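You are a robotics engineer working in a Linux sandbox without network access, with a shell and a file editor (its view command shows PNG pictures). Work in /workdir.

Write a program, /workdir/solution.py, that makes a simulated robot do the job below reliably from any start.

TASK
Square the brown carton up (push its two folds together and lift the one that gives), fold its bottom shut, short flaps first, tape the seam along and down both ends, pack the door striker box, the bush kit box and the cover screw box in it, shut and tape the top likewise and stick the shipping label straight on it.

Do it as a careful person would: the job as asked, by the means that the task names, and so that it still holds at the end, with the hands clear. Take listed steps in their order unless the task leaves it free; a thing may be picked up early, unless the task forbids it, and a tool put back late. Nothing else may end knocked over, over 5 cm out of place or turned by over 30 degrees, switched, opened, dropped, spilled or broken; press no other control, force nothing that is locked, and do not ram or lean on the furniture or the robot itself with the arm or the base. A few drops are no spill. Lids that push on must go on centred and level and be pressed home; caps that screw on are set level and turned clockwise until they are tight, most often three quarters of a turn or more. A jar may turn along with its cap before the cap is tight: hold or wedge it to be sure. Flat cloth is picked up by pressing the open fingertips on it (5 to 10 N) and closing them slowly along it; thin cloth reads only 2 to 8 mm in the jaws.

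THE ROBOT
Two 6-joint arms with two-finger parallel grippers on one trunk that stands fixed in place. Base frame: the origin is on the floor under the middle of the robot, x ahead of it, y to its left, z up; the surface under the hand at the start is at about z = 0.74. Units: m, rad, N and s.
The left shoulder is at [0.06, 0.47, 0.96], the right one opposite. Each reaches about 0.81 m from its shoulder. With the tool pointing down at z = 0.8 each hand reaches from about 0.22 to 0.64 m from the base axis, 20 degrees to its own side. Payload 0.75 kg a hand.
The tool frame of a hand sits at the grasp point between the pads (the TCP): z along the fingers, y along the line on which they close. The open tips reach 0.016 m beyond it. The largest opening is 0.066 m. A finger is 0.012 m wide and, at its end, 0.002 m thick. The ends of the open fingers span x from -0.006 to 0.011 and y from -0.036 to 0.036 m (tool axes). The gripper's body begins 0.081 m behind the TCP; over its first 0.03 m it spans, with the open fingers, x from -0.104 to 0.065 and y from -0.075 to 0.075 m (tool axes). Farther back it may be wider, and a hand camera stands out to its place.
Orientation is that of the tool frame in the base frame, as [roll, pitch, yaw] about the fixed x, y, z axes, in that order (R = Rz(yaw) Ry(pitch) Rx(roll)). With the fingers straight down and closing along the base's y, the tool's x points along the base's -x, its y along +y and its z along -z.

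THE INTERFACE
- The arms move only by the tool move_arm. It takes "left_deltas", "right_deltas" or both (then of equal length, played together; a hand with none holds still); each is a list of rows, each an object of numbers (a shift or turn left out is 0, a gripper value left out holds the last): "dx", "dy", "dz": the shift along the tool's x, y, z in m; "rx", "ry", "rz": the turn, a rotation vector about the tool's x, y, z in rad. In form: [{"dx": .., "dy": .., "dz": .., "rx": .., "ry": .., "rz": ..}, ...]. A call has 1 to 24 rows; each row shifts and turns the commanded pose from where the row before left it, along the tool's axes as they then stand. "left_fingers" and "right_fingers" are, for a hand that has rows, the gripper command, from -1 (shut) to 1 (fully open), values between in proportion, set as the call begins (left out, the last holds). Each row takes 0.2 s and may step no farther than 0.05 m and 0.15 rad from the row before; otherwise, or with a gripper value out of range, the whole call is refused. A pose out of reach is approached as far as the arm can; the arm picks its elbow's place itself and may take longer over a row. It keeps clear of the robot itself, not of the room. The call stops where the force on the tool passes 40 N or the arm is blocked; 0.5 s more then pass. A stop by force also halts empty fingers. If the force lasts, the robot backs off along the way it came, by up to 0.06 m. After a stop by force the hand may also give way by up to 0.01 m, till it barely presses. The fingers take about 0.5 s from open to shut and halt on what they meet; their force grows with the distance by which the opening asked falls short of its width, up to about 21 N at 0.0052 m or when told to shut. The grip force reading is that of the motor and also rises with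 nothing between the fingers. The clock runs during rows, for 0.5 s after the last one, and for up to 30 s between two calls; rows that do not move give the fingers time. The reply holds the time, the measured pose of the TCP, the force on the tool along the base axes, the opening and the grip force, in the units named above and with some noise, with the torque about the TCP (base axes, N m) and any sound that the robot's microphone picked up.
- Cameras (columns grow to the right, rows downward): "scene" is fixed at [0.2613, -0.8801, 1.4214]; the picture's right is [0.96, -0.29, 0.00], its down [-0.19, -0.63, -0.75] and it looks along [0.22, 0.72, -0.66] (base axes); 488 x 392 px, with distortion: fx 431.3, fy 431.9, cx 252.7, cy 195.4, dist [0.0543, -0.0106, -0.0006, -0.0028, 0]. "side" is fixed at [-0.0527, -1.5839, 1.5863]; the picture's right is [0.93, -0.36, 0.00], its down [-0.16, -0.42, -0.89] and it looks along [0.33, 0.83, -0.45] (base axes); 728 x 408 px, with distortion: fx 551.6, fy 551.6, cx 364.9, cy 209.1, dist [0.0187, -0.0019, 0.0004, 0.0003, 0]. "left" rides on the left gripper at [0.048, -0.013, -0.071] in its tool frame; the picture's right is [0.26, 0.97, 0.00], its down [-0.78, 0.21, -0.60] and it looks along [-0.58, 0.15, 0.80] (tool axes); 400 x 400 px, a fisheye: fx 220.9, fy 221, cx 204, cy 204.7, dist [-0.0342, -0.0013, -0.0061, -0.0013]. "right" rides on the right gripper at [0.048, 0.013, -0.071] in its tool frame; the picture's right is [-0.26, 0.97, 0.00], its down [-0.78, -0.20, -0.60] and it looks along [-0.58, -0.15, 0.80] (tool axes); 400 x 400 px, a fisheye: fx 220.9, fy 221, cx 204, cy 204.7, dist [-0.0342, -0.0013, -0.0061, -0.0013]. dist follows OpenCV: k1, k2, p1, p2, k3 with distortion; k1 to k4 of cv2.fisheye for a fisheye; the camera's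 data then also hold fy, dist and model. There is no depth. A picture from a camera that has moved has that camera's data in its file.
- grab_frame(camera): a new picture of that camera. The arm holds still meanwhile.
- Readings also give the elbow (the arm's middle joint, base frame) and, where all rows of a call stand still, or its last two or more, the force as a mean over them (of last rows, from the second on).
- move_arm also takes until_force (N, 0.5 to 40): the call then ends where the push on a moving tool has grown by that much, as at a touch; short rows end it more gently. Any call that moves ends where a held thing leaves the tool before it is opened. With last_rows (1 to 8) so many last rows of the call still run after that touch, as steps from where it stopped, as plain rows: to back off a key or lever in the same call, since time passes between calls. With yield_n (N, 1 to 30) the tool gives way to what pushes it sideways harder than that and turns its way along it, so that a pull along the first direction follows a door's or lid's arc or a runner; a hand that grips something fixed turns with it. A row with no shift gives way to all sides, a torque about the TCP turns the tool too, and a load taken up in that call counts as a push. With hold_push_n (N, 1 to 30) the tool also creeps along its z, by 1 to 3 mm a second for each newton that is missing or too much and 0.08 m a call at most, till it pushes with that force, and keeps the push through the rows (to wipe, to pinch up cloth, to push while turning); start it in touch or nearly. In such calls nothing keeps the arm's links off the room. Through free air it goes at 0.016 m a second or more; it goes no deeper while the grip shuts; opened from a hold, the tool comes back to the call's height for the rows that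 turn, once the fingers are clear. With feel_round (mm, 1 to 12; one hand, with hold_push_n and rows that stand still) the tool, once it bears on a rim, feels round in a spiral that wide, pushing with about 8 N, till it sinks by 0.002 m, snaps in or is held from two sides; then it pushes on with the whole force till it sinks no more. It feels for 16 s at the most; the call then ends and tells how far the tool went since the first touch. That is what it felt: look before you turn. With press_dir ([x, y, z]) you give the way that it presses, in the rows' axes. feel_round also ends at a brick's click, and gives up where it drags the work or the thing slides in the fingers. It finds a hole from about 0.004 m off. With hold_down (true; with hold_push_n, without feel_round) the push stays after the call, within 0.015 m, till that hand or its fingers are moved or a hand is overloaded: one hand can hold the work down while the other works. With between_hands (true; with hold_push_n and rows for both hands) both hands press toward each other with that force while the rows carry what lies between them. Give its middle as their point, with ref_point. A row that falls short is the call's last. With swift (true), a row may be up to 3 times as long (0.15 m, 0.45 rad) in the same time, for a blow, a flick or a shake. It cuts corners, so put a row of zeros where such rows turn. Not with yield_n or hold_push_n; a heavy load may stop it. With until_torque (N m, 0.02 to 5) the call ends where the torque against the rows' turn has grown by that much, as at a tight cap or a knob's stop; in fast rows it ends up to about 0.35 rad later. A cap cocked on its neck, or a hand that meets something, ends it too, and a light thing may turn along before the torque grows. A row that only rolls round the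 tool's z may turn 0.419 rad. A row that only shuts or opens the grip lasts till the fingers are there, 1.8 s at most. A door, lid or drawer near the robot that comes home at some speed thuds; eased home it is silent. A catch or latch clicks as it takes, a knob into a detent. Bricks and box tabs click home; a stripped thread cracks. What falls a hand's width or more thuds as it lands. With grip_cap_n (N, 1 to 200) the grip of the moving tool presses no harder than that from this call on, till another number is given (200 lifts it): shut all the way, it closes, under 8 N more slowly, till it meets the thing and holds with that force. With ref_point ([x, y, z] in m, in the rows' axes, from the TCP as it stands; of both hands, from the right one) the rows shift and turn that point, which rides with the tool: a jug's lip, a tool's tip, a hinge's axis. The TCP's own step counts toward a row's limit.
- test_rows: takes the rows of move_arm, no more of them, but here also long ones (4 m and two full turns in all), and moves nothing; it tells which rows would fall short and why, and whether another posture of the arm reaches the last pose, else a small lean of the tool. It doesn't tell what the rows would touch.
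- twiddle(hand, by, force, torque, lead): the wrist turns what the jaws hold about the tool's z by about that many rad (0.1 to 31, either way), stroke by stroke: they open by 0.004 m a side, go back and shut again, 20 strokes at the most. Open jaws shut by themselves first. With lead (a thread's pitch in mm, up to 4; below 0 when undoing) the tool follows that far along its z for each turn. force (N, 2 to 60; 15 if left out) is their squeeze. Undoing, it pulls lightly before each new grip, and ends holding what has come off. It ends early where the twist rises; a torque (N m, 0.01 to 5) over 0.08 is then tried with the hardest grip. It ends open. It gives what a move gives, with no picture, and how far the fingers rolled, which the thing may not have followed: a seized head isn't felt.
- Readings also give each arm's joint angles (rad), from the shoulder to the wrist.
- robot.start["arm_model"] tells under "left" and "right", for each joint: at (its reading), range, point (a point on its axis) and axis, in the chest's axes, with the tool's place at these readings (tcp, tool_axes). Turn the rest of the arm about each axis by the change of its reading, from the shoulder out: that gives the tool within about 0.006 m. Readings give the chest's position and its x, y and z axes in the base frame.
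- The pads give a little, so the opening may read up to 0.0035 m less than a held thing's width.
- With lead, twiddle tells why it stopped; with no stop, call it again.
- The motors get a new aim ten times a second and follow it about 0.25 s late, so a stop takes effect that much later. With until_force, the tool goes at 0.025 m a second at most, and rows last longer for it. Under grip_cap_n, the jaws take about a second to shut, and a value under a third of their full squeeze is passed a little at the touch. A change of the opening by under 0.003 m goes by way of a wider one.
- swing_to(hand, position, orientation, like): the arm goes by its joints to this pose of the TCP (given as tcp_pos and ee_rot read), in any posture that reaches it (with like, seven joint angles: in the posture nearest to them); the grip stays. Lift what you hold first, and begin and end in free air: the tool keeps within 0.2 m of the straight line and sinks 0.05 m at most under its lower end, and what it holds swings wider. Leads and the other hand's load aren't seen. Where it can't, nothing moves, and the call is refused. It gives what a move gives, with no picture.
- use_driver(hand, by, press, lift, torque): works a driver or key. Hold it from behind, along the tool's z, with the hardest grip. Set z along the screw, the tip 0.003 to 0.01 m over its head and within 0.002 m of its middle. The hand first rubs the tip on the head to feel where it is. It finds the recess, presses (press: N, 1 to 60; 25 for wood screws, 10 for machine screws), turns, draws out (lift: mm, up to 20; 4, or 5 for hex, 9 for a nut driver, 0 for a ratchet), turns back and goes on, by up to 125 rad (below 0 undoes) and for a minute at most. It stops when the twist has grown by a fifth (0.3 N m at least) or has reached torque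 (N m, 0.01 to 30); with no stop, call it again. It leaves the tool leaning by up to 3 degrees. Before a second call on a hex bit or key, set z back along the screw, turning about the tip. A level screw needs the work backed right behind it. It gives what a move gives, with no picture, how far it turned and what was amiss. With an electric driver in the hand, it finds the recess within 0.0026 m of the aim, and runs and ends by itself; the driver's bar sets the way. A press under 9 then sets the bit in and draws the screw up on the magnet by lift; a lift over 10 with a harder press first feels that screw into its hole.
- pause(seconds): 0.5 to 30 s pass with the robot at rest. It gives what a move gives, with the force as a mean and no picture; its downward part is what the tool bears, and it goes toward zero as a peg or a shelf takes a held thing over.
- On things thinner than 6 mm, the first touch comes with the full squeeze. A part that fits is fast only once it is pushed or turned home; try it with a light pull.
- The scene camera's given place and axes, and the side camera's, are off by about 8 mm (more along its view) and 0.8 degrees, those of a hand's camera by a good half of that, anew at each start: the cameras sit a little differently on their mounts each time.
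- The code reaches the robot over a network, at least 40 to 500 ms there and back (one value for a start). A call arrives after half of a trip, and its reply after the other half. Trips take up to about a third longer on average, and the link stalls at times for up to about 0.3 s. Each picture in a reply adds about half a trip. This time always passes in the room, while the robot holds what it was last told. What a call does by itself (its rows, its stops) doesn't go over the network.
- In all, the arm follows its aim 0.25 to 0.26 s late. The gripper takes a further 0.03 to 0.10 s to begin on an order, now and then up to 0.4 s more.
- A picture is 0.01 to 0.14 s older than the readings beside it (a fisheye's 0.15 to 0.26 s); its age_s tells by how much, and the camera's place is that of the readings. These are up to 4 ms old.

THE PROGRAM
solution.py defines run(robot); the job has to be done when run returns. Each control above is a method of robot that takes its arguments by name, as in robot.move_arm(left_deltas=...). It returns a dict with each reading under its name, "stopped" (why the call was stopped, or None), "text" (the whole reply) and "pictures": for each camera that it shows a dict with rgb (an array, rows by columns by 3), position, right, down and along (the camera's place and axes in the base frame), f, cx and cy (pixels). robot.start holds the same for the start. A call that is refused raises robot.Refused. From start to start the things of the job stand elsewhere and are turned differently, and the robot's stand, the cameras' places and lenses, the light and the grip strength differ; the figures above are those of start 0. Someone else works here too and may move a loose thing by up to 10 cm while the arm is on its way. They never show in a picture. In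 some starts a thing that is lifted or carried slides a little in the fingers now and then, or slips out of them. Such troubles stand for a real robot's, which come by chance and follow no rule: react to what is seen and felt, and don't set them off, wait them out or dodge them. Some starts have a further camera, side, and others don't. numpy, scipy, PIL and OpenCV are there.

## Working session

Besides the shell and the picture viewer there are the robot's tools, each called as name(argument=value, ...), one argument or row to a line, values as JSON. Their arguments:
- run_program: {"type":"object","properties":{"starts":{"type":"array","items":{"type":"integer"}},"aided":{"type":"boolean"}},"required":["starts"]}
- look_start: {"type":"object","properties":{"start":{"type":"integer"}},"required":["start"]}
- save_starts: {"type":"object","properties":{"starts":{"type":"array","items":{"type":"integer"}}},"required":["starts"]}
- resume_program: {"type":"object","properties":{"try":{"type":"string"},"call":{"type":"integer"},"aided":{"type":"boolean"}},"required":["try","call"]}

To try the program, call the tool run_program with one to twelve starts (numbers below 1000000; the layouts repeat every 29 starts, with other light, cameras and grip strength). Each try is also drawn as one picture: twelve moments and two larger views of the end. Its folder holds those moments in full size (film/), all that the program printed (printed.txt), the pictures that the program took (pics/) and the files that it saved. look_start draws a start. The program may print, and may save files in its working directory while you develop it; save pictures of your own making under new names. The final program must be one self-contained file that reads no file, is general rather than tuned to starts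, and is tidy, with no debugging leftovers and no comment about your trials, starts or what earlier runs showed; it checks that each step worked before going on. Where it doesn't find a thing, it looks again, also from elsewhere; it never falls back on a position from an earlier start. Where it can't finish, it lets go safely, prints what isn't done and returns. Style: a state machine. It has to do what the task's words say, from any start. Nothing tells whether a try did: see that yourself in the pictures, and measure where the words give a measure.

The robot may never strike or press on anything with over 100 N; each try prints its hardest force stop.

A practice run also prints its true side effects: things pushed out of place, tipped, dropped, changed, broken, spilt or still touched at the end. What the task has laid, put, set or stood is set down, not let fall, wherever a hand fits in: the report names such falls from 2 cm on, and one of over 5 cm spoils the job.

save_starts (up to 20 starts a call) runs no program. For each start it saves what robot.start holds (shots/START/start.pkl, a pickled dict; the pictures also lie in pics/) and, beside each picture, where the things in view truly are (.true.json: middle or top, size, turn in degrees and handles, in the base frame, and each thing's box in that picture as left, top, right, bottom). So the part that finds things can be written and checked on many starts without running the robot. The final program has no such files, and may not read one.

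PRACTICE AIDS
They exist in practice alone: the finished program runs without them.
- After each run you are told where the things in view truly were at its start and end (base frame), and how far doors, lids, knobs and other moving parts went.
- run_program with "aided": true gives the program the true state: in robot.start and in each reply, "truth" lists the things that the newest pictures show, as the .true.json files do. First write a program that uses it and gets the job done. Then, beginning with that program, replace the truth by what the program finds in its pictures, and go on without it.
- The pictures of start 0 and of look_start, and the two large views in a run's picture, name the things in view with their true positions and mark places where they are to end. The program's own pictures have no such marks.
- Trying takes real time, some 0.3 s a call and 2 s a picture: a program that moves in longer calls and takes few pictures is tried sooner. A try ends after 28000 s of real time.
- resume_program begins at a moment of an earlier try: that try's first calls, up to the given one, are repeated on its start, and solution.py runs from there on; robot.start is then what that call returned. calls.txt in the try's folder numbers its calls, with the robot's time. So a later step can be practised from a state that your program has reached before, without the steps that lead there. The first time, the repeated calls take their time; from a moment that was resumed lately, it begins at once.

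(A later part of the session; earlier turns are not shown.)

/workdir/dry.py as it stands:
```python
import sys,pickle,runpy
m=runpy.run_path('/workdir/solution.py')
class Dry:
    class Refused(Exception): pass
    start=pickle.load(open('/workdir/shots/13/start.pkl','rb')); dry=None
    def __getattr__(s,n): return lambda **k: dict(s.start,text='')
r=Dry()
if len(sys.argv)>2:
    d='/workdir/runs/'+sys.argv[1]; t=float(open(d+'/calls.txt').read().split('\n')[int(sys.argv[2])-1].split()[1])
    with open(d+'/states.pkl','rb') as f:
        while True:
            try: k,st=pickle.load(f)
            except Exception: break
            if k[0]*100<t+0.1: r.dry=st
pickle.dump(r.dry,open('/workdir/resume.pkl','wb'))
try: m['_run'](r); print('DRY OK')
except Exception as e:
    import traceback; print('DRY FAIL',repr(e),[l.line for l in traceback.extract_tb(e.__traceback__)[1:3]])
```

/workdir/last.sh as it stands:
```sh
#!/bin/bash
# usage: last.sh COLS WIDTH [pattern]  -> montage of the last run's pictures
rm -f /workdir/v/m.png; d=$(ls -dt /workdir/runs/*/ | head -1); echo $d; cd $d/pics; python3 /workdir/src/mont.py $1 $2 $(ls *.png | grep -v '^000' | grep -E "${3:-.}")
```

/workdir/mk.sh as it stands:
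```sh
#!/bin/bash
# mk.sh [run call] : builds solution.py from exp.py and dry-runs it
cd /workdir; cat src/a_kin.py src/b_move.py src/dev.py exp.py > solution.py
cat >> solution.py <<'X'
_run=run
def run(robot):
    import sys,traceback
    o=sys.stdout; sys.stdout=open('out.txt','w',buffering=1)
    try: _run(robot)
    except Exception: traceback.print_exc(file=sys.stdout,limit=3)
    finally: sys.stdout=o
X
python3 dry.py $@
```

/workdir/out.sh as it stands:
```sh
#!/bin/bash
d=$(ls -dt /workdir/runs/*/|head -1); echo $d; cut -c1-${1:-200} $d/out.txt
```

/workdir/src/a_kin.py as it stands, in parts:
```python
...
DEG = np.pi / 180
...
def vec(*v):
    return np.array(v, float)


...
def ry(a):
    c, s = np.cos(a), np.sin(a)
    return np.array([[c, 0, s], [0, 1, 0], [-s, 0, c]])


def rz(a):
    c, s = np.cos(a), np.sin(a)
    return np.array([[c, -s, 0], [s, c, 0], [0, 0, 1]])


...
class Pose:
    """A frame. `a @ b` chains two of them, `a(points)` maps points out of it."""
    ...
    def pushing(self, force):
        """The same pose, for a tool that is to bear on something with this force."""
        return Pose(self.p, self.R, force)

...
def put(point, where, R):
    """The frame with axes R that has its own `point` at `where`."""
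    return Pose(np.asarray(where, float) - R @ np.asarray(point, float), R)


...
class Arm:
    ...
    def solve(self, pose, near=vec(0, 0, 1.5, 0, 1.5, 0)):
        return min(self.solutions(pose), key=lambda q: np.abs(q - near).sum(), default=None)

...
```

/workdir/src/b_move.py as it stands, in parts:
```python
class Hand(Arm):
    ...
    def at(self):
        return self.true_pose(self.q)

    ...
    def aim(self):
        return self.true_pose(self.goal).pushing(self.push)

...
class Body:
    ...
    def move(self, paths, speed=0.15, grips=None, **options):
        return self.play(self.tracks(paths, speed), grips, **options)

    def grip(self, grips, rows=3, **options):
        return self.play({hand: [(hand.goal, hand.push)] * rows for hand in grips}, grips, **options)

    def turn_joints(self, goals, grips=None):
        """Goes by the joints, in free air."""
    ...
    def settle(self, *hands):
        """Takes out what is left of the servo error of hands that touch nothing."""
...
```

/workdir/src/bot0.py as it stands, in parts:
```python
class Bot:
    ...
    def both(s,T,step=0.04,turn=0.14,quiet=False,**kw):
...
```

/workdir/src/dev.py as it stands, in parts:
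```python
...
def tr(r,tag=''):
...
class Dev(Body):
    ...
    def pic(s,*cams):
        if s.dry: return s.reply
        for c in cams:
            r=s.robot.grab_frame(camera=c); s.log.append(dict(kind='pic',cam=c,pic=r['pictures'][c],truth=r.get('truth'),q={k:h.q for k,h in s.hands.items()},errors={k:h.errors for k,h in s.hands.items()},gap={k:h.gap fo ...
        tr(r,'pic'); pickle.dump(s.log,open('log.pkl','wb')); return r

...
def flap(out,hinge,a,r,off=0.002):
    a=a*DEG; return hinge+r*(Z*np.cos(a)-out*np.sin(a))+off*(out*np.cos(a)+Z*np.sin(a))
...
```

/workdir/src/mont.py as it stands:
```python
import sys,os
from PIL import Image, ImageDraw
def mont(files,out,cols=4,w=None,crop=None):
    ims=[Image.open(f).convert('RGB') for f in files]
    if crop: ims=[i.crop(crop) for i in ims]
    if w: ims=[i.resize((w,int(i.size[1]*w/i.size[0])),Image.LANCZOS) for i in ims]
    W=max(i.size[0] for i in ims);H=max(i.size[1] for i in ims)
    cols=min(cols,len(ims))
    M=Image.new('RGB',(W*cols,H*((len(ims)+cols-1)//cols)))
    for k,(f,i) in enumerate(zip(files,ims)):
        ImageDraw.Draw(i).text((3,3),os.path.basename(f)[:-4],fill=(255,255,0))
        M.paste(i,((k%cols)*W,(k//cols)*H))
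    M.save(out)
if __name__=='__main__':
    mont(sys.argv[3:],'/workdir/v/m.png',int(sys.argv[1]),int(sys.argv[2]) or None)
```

View /workdir/v/m.png

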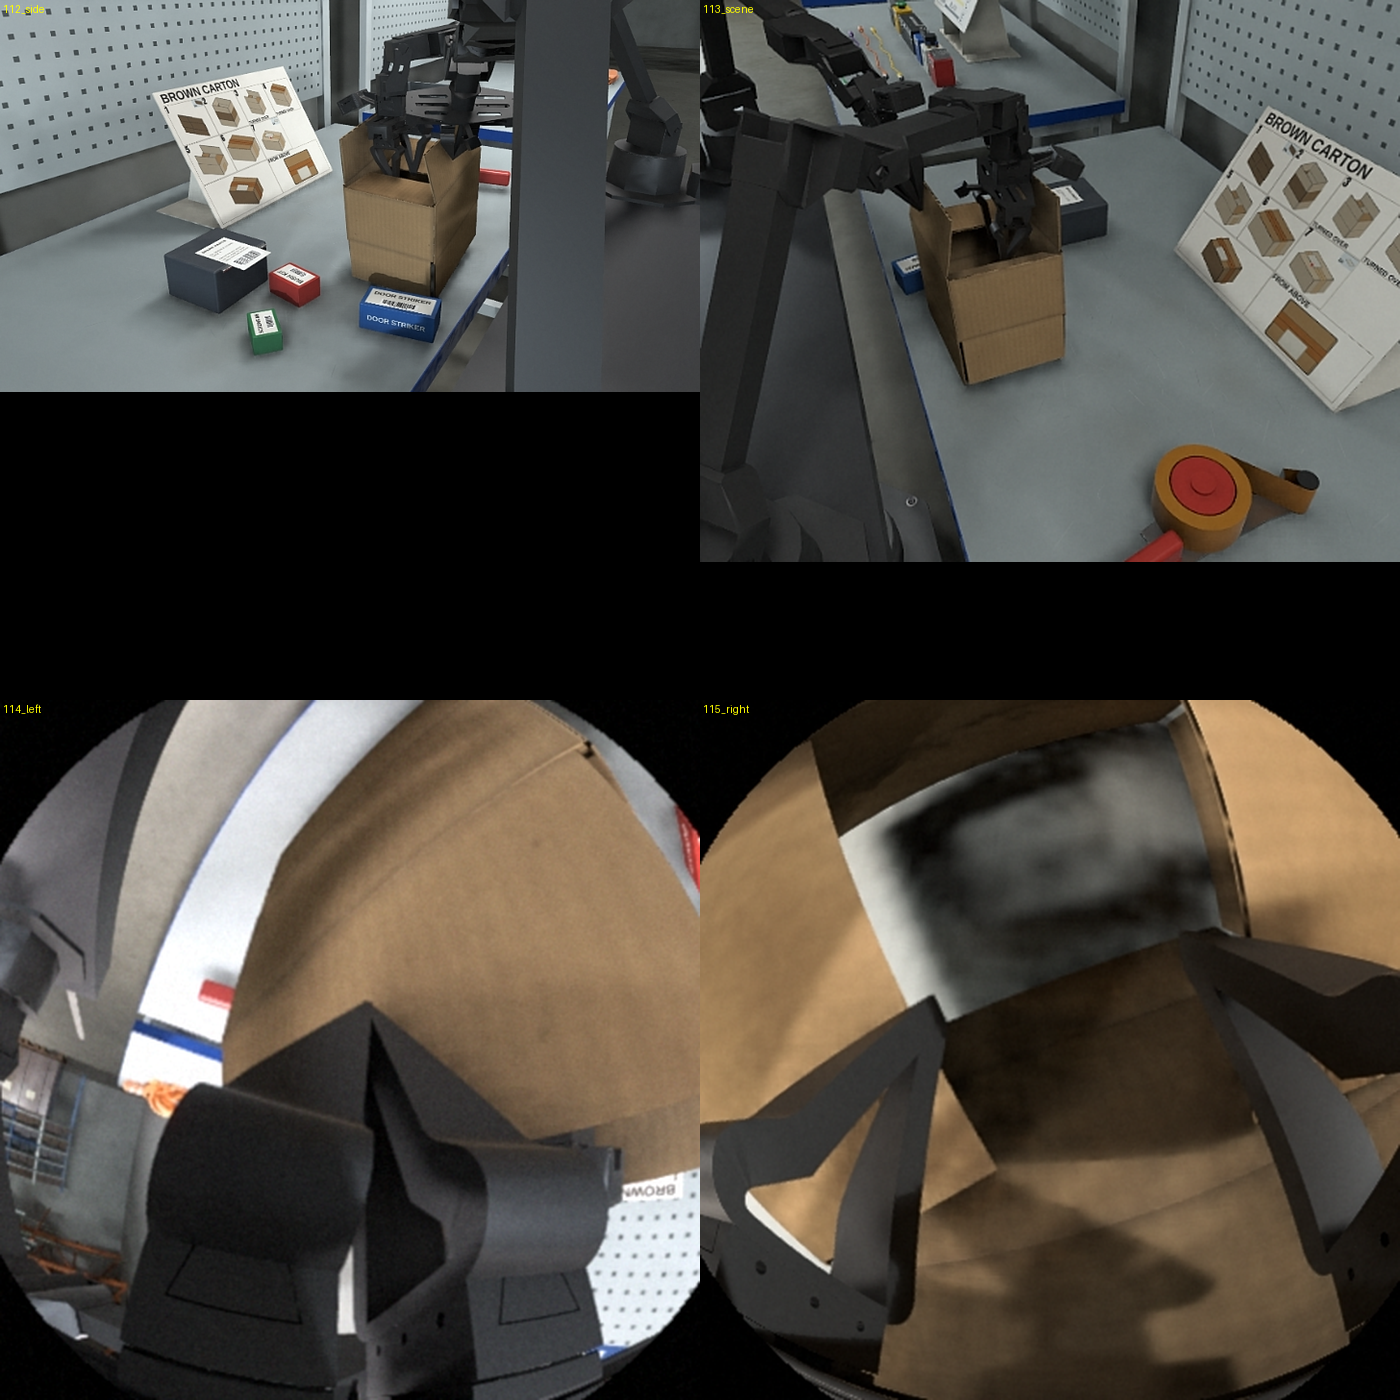

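```bash
cd /workdir; sed -i 's/def grip(self, grips, rows=3/def grip(self, grips, rows=1/' src/b_move.py
cat > exp.py <<'E'
def run(robot):
    b=Dev(robot,13); L,R=b.left,b.right; b.verbose=False
    T=Pose((0.3735,-0.1005,0.918),rz(-2*DEG))
    def near(a,off=0,f=0): return (T@put(tip,flap(-X,vec(-0.0767,0.03,-0.002),a,np.interp(a,(0,90),(0.062,0.052)),0.006+off),aim(-55,50,0))).pushing(f*(T.R@ry(a*DEG)@X))
    def far(a,off=0,f=0): return (T@put(tip-Y*G/2,flap(X,vec(0.0767,-0.04,-0.002),a,np.interp(a,(0,90),(0.06,0.044)),np.interp(a,(0,90),(0.002,0.008))+off),aim(90,50,0))).pushing(-f*(T.R@ry(-a*DEG)@X))
    def wedge(z,f=0): return (T@put(tip,(0.028,0,z),aim(0,96,0))).pushing(-f*X)
    def rep(a): tr(b.reply,a); print('      ',L.force,R.force,((L.at.p-L.aim.p)*1e3).round(),((R.at.p-R.aim.p)*1e3).round(),R.gap)
    b.move({L:[near(0,0.03)]},0.1)
    b.grip({R:G}); rep('open')
    for a,z,f in ((0,-0.009,0),(8,-0.012,4),(15,-0.024,6),(30,-0.026,7),(50,-0.026,6),(70,-0.026,6),(90,-0.026,6)):
        b.move({L:near(a,0,f),R:wedge(z,f*np.cos(a*DEG))},0.08); rep(a)
    b.move({L:near(90,0,10)},0.08); tr(b.reply)
    b.grip({R:0.04}); b.move({R:[R.aim+Z*0.12,far(0,0.015)+Z*0.07]},0.1); tr(b.reply); b.grip({R:G})
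    b.move({R:far(0,0.015)},0.1)
    for a,f in ((0,0),(15,6),(30,7),(50,6),(70,6),(90,6),(90,10)): b.move({R:far(a,0,f),L:near(90).pushing(vec(f*np.cos(a*DEG)*0.7,0,-10))},0.08); rep(a)
    b.pic('scene','right','left')
E
./mk.sh 040_start13 72 | tail -1
```

```text
DRY OK
```

resume_program(
  try="040_start13",
  call=72,
  aided=true,
)

```text
start 13: the program ran to its end; ended at 230 s after 24 calls; force stops 2, the hardest at 51 N; side effects: sp carton front bottom is still touched; picture: runs/042_start13/film.png
truly, at the start (base frame, m): brown carton middle [0.44, -0.125, 0.742], turned -90.0 degrees; door striker box middle [0.323, 0.072, 0.761], turned -169.0 degrees; brown carton inside top [0.395, -0.125, 0.818], turned -90.0 degrees; bush kit box middle [0.507, 0.082, 0.758], turned -10.0 degrees; cover screw box middle [0.472, 0.201, 0.755], turned -42.0 degrees; shipping label middle [0.588, 0.13, 0.815], turned -90.0 degrees; brown carton left bottom flap middle [0.355, -0.09, 0.748], turned to 0.0 degrees (shut 90.0, open 0.0); brown carton front bottom flap middle [0.351, -0.125, 0.742], turned to 0.0 degrees (shut 90.0, open 0.0); brown carton left wall middle [0.44, -0.09, 0.748], turned to 2.0 degrees (shut 90.0, open 0.0); brown carton back bottom flap middle [0.351, -0.275, 0.751], turned to 0.0 degrees (shut 90.0, open 0.0); brown carton back wall middle [0.44, -0.275, 0.751], turned to 178.0 degrees (shut 90.0, open 0.0); brown carton right bottom flap middle [0.355, -0.31, 0.744], turned to -0.0 degrees (shut 90.0, open 0.0); brown carton left top flap middle [0.525, -0.09, 0.748], turned to 0.0 degrees (shut 90.0, open 0.0); brown carton right wall middle [0.44, -0.31, 0.744], turned to 2.0 degrees (shut 90.0,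 open 0.0); brown carton front top flap middle [0.529, -0.125, 0.742], turned to 0.0 degrees (shut 90.0, open 0.0); brown carton back top flap middle [0.529, -0.275, 0.751], turned to 0.0 degrees (shut 90.0, open 0.0)
truly, at the end (base frame, m): brown carton middle [0.324, -0.1, 0.866], turned -90.0 degrees; door striker box middle [0.323, 0.072, 0.761], turned -169.0 degrees; brown carton inside top [0.401, -0.099, 0.911], turned -90.0 degrees; bush kit box middle [0.507, 0.082, 0.758], turned -10.0 degrees; cover screw box middle [0.472, 0.201, 0.755], turned -42.0 degrees; shipping label middle [0.588, 0.13, 0.815], turned -90.0 degrees; brown carton front bottom flap middle [0.33, -0.1, 0.954], turned to 8.8 degrees (shut 90.0, open 0.0); brown carton right bottom flap middle [0.402, -0.174, 0.92], turned to 80.1 degrees (shut 90.0, open 0.0); brown carton back bottom flap middle [0.479, -0.1, 0.955], turned to -1.3 degrees (shut 90.0, open 0.0); brown carton left bottom flap middle [0.4, -0.026, 0.921], turned to 77.3 degrees (shut 90.0, open 0.0); brown carton right wall middle [0.402, -0.212, 0.866], turned to 89.3 degrees (shut 90.0, open 0.0); brown carton left wall middle [0.401, 0.012, 0.866], turned to 89.3 degrees (shut 90.0, open 0.0); brown carton back wall middle [0.478, -0.1, 0.866], turned to 90.7 degrees (shut 90.0, open 0.0); brown carton front top flap middle [0.32, -0.1, 0.778], turned to -7.2 degrees (shut 90.0, open 0.0); brown carton left top flap middle [0.401, 0.012, 0.781], turned to 0.0 degrees (shut 90.0, open 0.0); brown carton right top flap middle [0.402, -0.212, 0.781], turned to -0.0 degrees (shut 90.0, open 0.0)
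truly, parts that move: brown carton left bottom flap turns from 90 (shut) to 0 (open) degrees: 0 at the start, 0 to 82.9 on the way, 77.3 at the end; brown carton front bottom flap turns from 90 (shut) to 0 (open) degrees: 0 at the start, -1.3 to 11.2 on the way, 8.8 at the end; brown carton left wall turns from 90 (shut) to 0 (open) degrees: 2 at the start, 2 to 90.4 on the way, 89.3 at the end; brown carton back bottom flap turns from 90 (shut) to 0 (open) degrees: 0 at the start, -1.3 to 0 on the way, -1.3 at the end; brown carton back wall turns from 90 (shut) to 0 (open) degrees: 178 at the start, 89.6 to 178 on the way, 90.7 at the end; brown carton right bottom flap turns from 90 (shut) to 0 (open) degrees: -0 at the start, -0 to 90.3 on the way, 80.1 at the end; brown carton left top flap turns from 90 (shut) to 0 (open) degrees: 0 at the start, 0 to 0 on the way, 0 at the end; brown carton right wall turns from 90 (shut) to 0 (open) degrees: 2 at the start, 2 to 90.4 on the way, 89.3 at the end
```

```bash
cd /workdir; ./out.sh 150; ./last.sh 3 500
```

```text
/workdir/runs/042_start13/
   T open carton [0.297, -0.095, 0.866] y-90 t90 bbf=-1.3 fbf=-1.3 ftf=1 lbf=69 lw=87.6 rbf=80 rw=87.6
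       [-0.6  5.1 -0.8] [-0.2 -0.3  6.2] [ 2. -1. -1.] [ 1.  1. 12.] 0.0616
   T 0 carton [0.297, -0.095, 0.866] y-90 t90 bbf=-1.3 fbf=-1 lbf=68.9 lw=87.6 rbf=79.9 rw=87.6
       [-1.9  4.8 -0.9] [ 1.2 -0.8  7.2] [ 0.  1. -1.] [ 1.  1. 12.] 0.0616
   T 8 carton [0.299, -0.096, 0.867] y-90 t90 bbf=-1.3 btf=1.6 fbf=2.1 lbf=68.9 lw=87.9 rbf=80 rw=87.9
       [-6.5  5.6 -0.1] [ 3.2 -1.8 10.6] [-2. -1. -0.] [ 3.  1. 15.] 0.062
   T 15 carton [0.302, -0.097, 0.867] y-90 t90 bbf=-1.3 btf=3.8 fbf=3.8 ftf=-1.5 lbf=73.5 lw=88.2 rbf=85.2 rw=88.2
       [-7.5  4.7  1. ] [ 5.9 -2.4 18.8] [-3. -1.  1.] [ 6.  1. 20.] 0.0593
   T 30 carton [0.306, -0.101, 0.866] y-89 t90 bbf=-1.3 btf=5.5 fbf=6.5 ftf=-1.9 lbf=73.8 lw=88.9 rbf=85.7 rw=88.9
       [-9.9  7.7  5.5] [ 5.9 -1.8 17.9] [-11.  -5.   6.] [10. -0. 21.] 0.0589
   T 50 carton [0.308, -0.102, 0.866] y-89 t90 bbf=-1.3 btf=6.5 fbf=8.4 ftf=-2.7 lbf=74.6 lw=89.3 rbf=86.6 rw=89.3
       [-12.    6.3   7. ] [ 5.7 -2.5 16.6] [-24. -12.   8.] [11. -1. 20.] 0.0585
   T 70 carton [0.31, -0.103, 0.866] y-89 t90 bbf=-1.3 btf=7.9 fbf=10.2 ftf=-3.6 lbf=75.3 lw=89.6 rbf=87.5 rw=89.6
       [-10.   -0.2  10. ] [ 5.8 -1.5 16.4] [-33. -17.   8.] [13. -2. 19.] 0.0581
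   T 90 carton [0.313, -0.103, 0.866] y-89 t90 bbf=-1.3 btf=10.1 fbf=10.7 ftf=-5.3 lbf=76.1 lw=89.6 rbf=88.5 rw=89.6
       [-10.4  -0.6  13.1] [ 9.   4.8 14.3] [-35. -19.  11.] [16. -1. 18.] 0.0577
   T  carton [0.313, -0.103, 0.866] y-89 t90 bbf=-1.3 btf=10.1 fbf=10.9 ftf=-5.3 lbf=76.4 lw=89.6 rbf=88.8 rw=89.7
   T  carton [0.328, -0.099, 0.868] y-87 t90 bbf=-1.3 btf=12 fbf=11 ftf=-9.1 lbf=77.2 lw=89.6 rbf=80.1 rw=89.6
   T 0 carton [0.329, -0.099, 0.868] y-87 t90 bbf=-1.3 fbf=10.9 ftf=-9.3 lbf=77.3 lw=89.6 rbf=80.1 rw=89.6
       [-4.3 -2.7 15.9] [5.6 2.4 0.6] [-20. -13.   9.] [ 1. -0. -0.] 0.0659
   T 15 carton [0.33, -0.098, 0.868] y-88 t90 bbf=-1.3 fbf=9.8 ftf=-9.1 lbf=77.3 lw=89.8 rbf=80.1 rw=89.8
       [-10.3   0.4  15.2] [10.6  1.9  1.4] [-19. -11.   9.] [2. 0. 1.] 0.0651
   T 30 carton [0.326, -0.1, 0.867] y-89 t90 bbf=-1.3 fbf=9.5 ftf=-8.7 lbf=77.3 lw=90.4 rbf=80.1 rw=90.4
       [-10.9  -1.5  15.2] [11.6  0.6  7.5] [-23. -13.   9.] [ 7. -3.  8.] 0.0647
   T 50 carton [0.324, -0.1, 0.866] y-89 t90 bbf=-1.3 fbf=8.8 ftf=-8.5 lbf=77.3 lw=90.4 rbf=80.1 rw=90.4
       [-8.4 -1.9 16.1] [12.5 -2.3 15.3] [-25. -15.   8.] [15. -7. 20.] 0.0644
   T 70 carton [0.324, -0.1, 0.866] y-89 t90 bbf=-1.3 fbf=8.8 ftf=-8.6 lbf=77.3 lw=89.8 rbf=80.1 rw=89.8
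       [-6.9 -4.2 16.7] [12.3 -6.2 30.8] [-26. -15.   8.] [25. -6. 32.] 0.064
r 228.2 r38 [ 0.371 -0.151  0.936] e [28. -7. 47.] [ 4. -2. -5.] F [-2. -2.  1.] g65.9 ['stopped in row 1 (right hand): the force on the tool passed i
l 228.2 r38 [ 0.344 -0.061  0.934] e [-26. -15.   9.] [ 0. -3. -5.] F [-1. -0.  3.] g0.0 ['stopped in row 1 (right hand): the force on the tool passed
   T 90 carton [0.324, -0.1, 0.866] y-90 t90 bbf=-1.3 fbf=8.7 ftf=-7.7 lbf=77.3 lw=89.5 rbf=80.1 rw=89.5
       [-0.6 -0.3  3.2] [-2.2 -1.5  1.4] [0. 0. 0.] [0. 0. 0.] 0.0659
r 229.7 r40 [ 0.371 -0.151  0.936] e [29. -7. 48.] [ 5. -3. -5.] F [-0. -2.  1.] g65.9 ['stopped in row 4 (right hand): the force on the tool passed i
l 229.7 r40 [ 0.344 -0.061  0.934] e [-25. -16.  10.] [ 0. -3. -5.] F [ 1. -1.  2.] g0.0 ['stopped in row 4 (right hand): the force on the tool passed
   T 90 carton [0.324, -0.1, 0.866] y-90 t90 bbf=-1.3 fbf=8.9 ftf=-7.7 lbf=77.3 lw=89.3 rbf=80.1 rw=89.3
       [ 0.7 -0.7  2.5] [-0.5 -1.7  0.6] [0. 0. 0.] [0. 0. 0.] 0.0659
   T pic carton [0.324, -0.1, 0.866] y-90 t90 bbf=-1.3 fbf=8.8 ftf=-7.2 lbf=77.3 lw=89.3 rbf=80.1 rw=89.3
/workdir/runs/042_start13/
```

```bash
cd /workdir
cat > exp.py <<'E'
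def run(robot):
    b=Dev(robot,13); L,R=b.left,b.right; b.verbose=False
    T=Pose((0.3735,-0.1005,0.918),rz(-1.5*DEG))
    def near(a,off=0,f=0): return (T@put(tip,flap(-X,vec(-0.0767,-0.03,-0.002),a,np.interp(a,(0,90),(0.064,0.054)),0.006+off),aim(45,50,0))).pushing(f*(T.R@ry(a*DEG)@X))
    def far(a,off=0,f=0): return (T@put(tip+Y*G/2,flap(X,vec(0.0767,0.06,-0.002),a,np.interp(a,(0,90),(0.055,0.044)),np.interp(a,(0,90),(0.002,0.008))+off),aim(-90,50,0))).pushing(-f*(T.R@ry(-a*DEG)@X))
    def pinch(a,out=0): return T@Pose((0.0767,0,-0.002),ry(-a*DEG))@put(tip,(0,0.07+out,0.045),aim(-90,30,0))
    def wedge(z): return T@put(tip,(-0.028,0,z),aim(180,96,0))
    def rep(a): tr(b.reply,a); print('      ',L.force,R.force,((L.at.p-L.aim.p)*1e3).round(),((R.at.p-R.aim.p)*1e3).round(),L.gap)
    b.move({R:R.aim+Z*0.1}); b.turn_joints({R:R.solve(wedge(0.12)),L:L.solve(pinch(0,0.12)+Z*0.05)},{L:0.04,R:G})
    b.move({L:[pinch(0,0.06),pinch(0)],R:[wedge(0.06),wedge(0.025)]},0.1); b.settle(L,R); b.grip({L:0}); rep('pinch')
    b.move({R:wedge(-0.018)},0.05); rep('wedge')
    for a in (15,30,45,60): b.move({L:pinch(a).pushing(-3*Z)},0.06); rep(a)
    b.move({R:wedge(0.12)},0.1,grips={R:0}); rep('out')
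    b.turn_joints({R:R.solve(near(0,0.03)+Z*0.06,R.goal)}); b.move({R:near(0,0.03)})
    for a,f in ((0,0),(10,4),(20,7),(35,7),(50,6),(70,6),(90,6),(90,10)):
        b.move({R:near(a,0,f),L:pinch(60).pushing(-3*Z-f*np.cos(a*DEG)*X)},0.08); rep(a)
    b.grip({L:0.012}); b.move({L:[pinch(50,0.07),far(20,0.02)+Y*0.08+Z*0.03]},0.1); b.grip({L:G}); rep('free')
    b.move({L:far(20,0.02)},0.1)
    for a,f in ((30,0),(50,4),(70,6),(90,6),(90,15)): b.move({L:far(a,0,f)},0.08); rep(a)
    b.move({R:near(90,0.08)+Y*-0.08},0.08); rep('held')
    b.pic('scene','right','left')
E
./mk.sh 039_start13 70 | grep -v -E '^ ' | tail -32
```

```text
l [ 0.416 -0.018  0.954] [ 0.82  0.42  1.75  1.95  0.36 -3.  ]
l [ 0.408 -0.018  0.946] [ 0.85  0.41  1.74  1.77  0.27 -3.  ]
r [ 0.344 -0.1    1.054] [ 0.96  0.33  1.16 -0.07  1.57 -2.13]
r [ 0.253 -0.135  1.052] [ 1.21 -0.29  2.07 -0.4   0.74  0.69]
r [ 0.253 -0.135  0.992] [ 1.21 -0.23  2.22 -0.53  0.55  0.85]
r [ 0.283 -0.135  0.992] [ 1.1  -0.19  2.18 -0.44  0.51  0.7 ]
l [ 0.408 -0.018  0.946] [ 0.85  0.41  1.74  1.77  0.26 -3.  ]
r [ 0.294 -0.136  0.991] [ 1.07 -0.17  2.17 -0.4   0.49  0.64]
l [ 0.408 -0.018  0.946] [ 0.85  0.41  1.74  1.77  0.26 -3.  ]
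r [ 0.304 -0.136  0.988] [ 1.03 -0.15  2.16 -0.37  0.47  0.59]
l [ 0.408 -0.018  0.946] [ 0.85  0.41  1.74  1.77  0.26 -3.  ]
r [ 0.318 -0.136  0.981] [ 0.99 -0.12  2.15 -0.34  0.43  0.53]
l [ 0.408 -0.018  0.946] [ 0.85  0.41  1.74  1.77  0.26 -3.  ]
r [ 0.329 -0.137  0.97 ] [ 0.96 -0.08  2.15 -0.32  0.39  0.5 ]
l [ 0.408 -0.018  0.946] [ 0.85  0.41  1.74  1.77  0.26 -3.  ]
r [ 0.339 -0.137  0.953] [ 0.93 -0.03  2.16 -0.33  0.32  0.49]
l [ 0.408 -0.018  0.946] [ 0.85  0.41  1.74  1.77  0.26 -3.  ]
r [ 0.343 -0.137  0.934] [ 0.92  0.01  2.18 -0.39  0.26  0.55]
l [ 0.408 -0.018  0.946] [ 0.85  0.41  1.74  1.77  0.26 -3.  ]
r [ 0.343 -0.137  0.934] [ 0.92  0.01  2.18 -0.39  0.26  0.55]
l [ 0.408 -0.018  0.946] [ 0.85  0.41  1.74  1.77  0.26 -3.  ]
l [ 0.408 -0.018  0.946] [ 0.85  0.41  1.74  1.77  0.26 -3.  ]
l [0.423 0.049 1.015] [ 0.67  0.36  1.38  0.7   0.97 -1.24]
l [0.423 0.049 1.015] [ 0.67  0.36  1.38  0.7   0.97 -1.24]
l [ 0.423 -0.031  0.986] [ 0.8   0.59  1.09  0.6   0.96 -1.04]
l [ 0.397 -0.031  0.975] [ 0.84  0.53  1.24  0.62  0.87 -1.06]
l [ 0.385 -0.03   0.964] [ 0.85  0.51  1.31  0.63  0.82 -1.08]
l [ 0.378 -0.03   0.95 ] [ 0.86  0.5   1.36  0.65  0.77 -1.1 ]
l [ 0.375 -0.03   0.936] [ 0.87  0.51  1.4   0.68  0.74 -1.13]
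l [ 0.375 -0.03   0.936] [ 0.87  0.51  1.4   0.68  0.74 -1.13]
r [ 0.343 -0.217  1.014] [ 0.73 -0.32  2.22  0.05  0.52 -0.02]
DRY OK
```

```bash
cd /workdir; ls; cat mk.sh; cat exp.py
```

```text
cal.pkl
dry.py
exp.py
exp_tape.py
last.sh
mk.sh
out.sh
pics
resume.pkl
runs
shots
solution.py
src
start0
truth.pkl
v
#!/bin/bash
# mk.sh [run call] : builds solution.py from exp.py and dry-runs it
cd /workdir; cat src/a_kin.py src/b_move.py src/dev.py exp.py > solution.py
cat >> solution.py <<'X'
_run=run
def run(robot):
    import sys,traceback
    o=sys.stdout; sys.stdout=open('out.txt','w',buffering=1)
    try: _run(robot)
    except Exception: traceback.print_exc(file=sys.stdout,limit=3)
    finally: sys.stdout=o
X
python3 dry.py $@
def run(robot):
    b=Dev(robot,13); L,R=b.left,b.right; b.verbose=False
    T=Pose((0.3735,-0.1005,0.918),rz(-1.5*DEG))
    def near(a,off=0,f=0): return (T@put(tip,flap(-X,vec(-0.0767,-0.03,-0.002),a,np.interp(a,(0,90),(0.064,0.054)),0.006+off),aim(45,50,0))).pushing(f*(T.R@ry(a*DEG)@X))
    def far(a,off=0,f=0): return (T@put(tip+Y*G/2,flap(X,vec(0.0767,0.06,-0.002),a,np.interp(a,(0,90),(0.055,0.044)),np.interp(a,(0,90),(0.002,0.008))+off),aim(-90,50,0))).pushing(-f*(T.R@ry(-a*DEG)@X))
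    def pinch(a,out=0): return T@Pose((0.0767,0,-0.002),ry(-a*DEG))@put(tip,(0,0.07+out,0.045),aim(-90,30,0))
    def wedge(z): return T@put(tip,(-0.028,0,z),aim(180,96,0))
    def rep(a): tr(b.reply,a); print('      ',L.force,R.force,((L.at.p-L.aim.p)*1e3).round(),((R.at.p-R.aim.p)*1e3).round(),L.gap)
    b.move({R:R.aim+Z*0.1}); b.turn_joints({R:R.solve(wedge(0.12)),L:L.solve(pinch(0,0.12)+Z*0.05)},{L:0.04,R:G})
    b.move({L:[pinch(0,0.06),pinch(0)],R:[wedge(0.06),wedge(0.025)]},0.1); b.settle(L,R); b.grip({L:0}); rep('pinch')
    b.move({R:wedge(-0.018)},0.05); rep('wedge')
    for a in (15,30,45,60): b.move({L:pinch(a).pushing(-3*Z)},0.06); rep(a)
    b.move({R:wedge(0.12)},0.1,grips={R:0}); rep('out')
    b.turn_joints({R:R.solve(near(0,0.03)+Z*0.06,R.goal)}); b.move({R:near(0,0.03)})
    for a,f in ((0,0),(10,4),(20,7),(35,7),(50,6),(70,6),(90,6),(90,10)):
        b.move({R:near(a,0,f),L:pinch(60).pushing(-3*Z-f*np.cos(a*DEG)*X)},0.08); rep(a)
    b.grip({L:0.012}); b.move({L:[pinch(50,0.07),far(20,0.02)+Y*0.08+Z*0.03]},0.1); b.grip({L:G}); rep('free')
    b.move({L:far(20,0.02)},0.1)
    for a,f in ((30,0),(50,4),(70,6),(90,6),(90,15)): b.move({L:far(a,0,f)},0.08); rep(a)
    b.move({R:near(90,0.08)+Y*-0.08},0.08); rep('held')
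    b.pic('scene','right','left')
```

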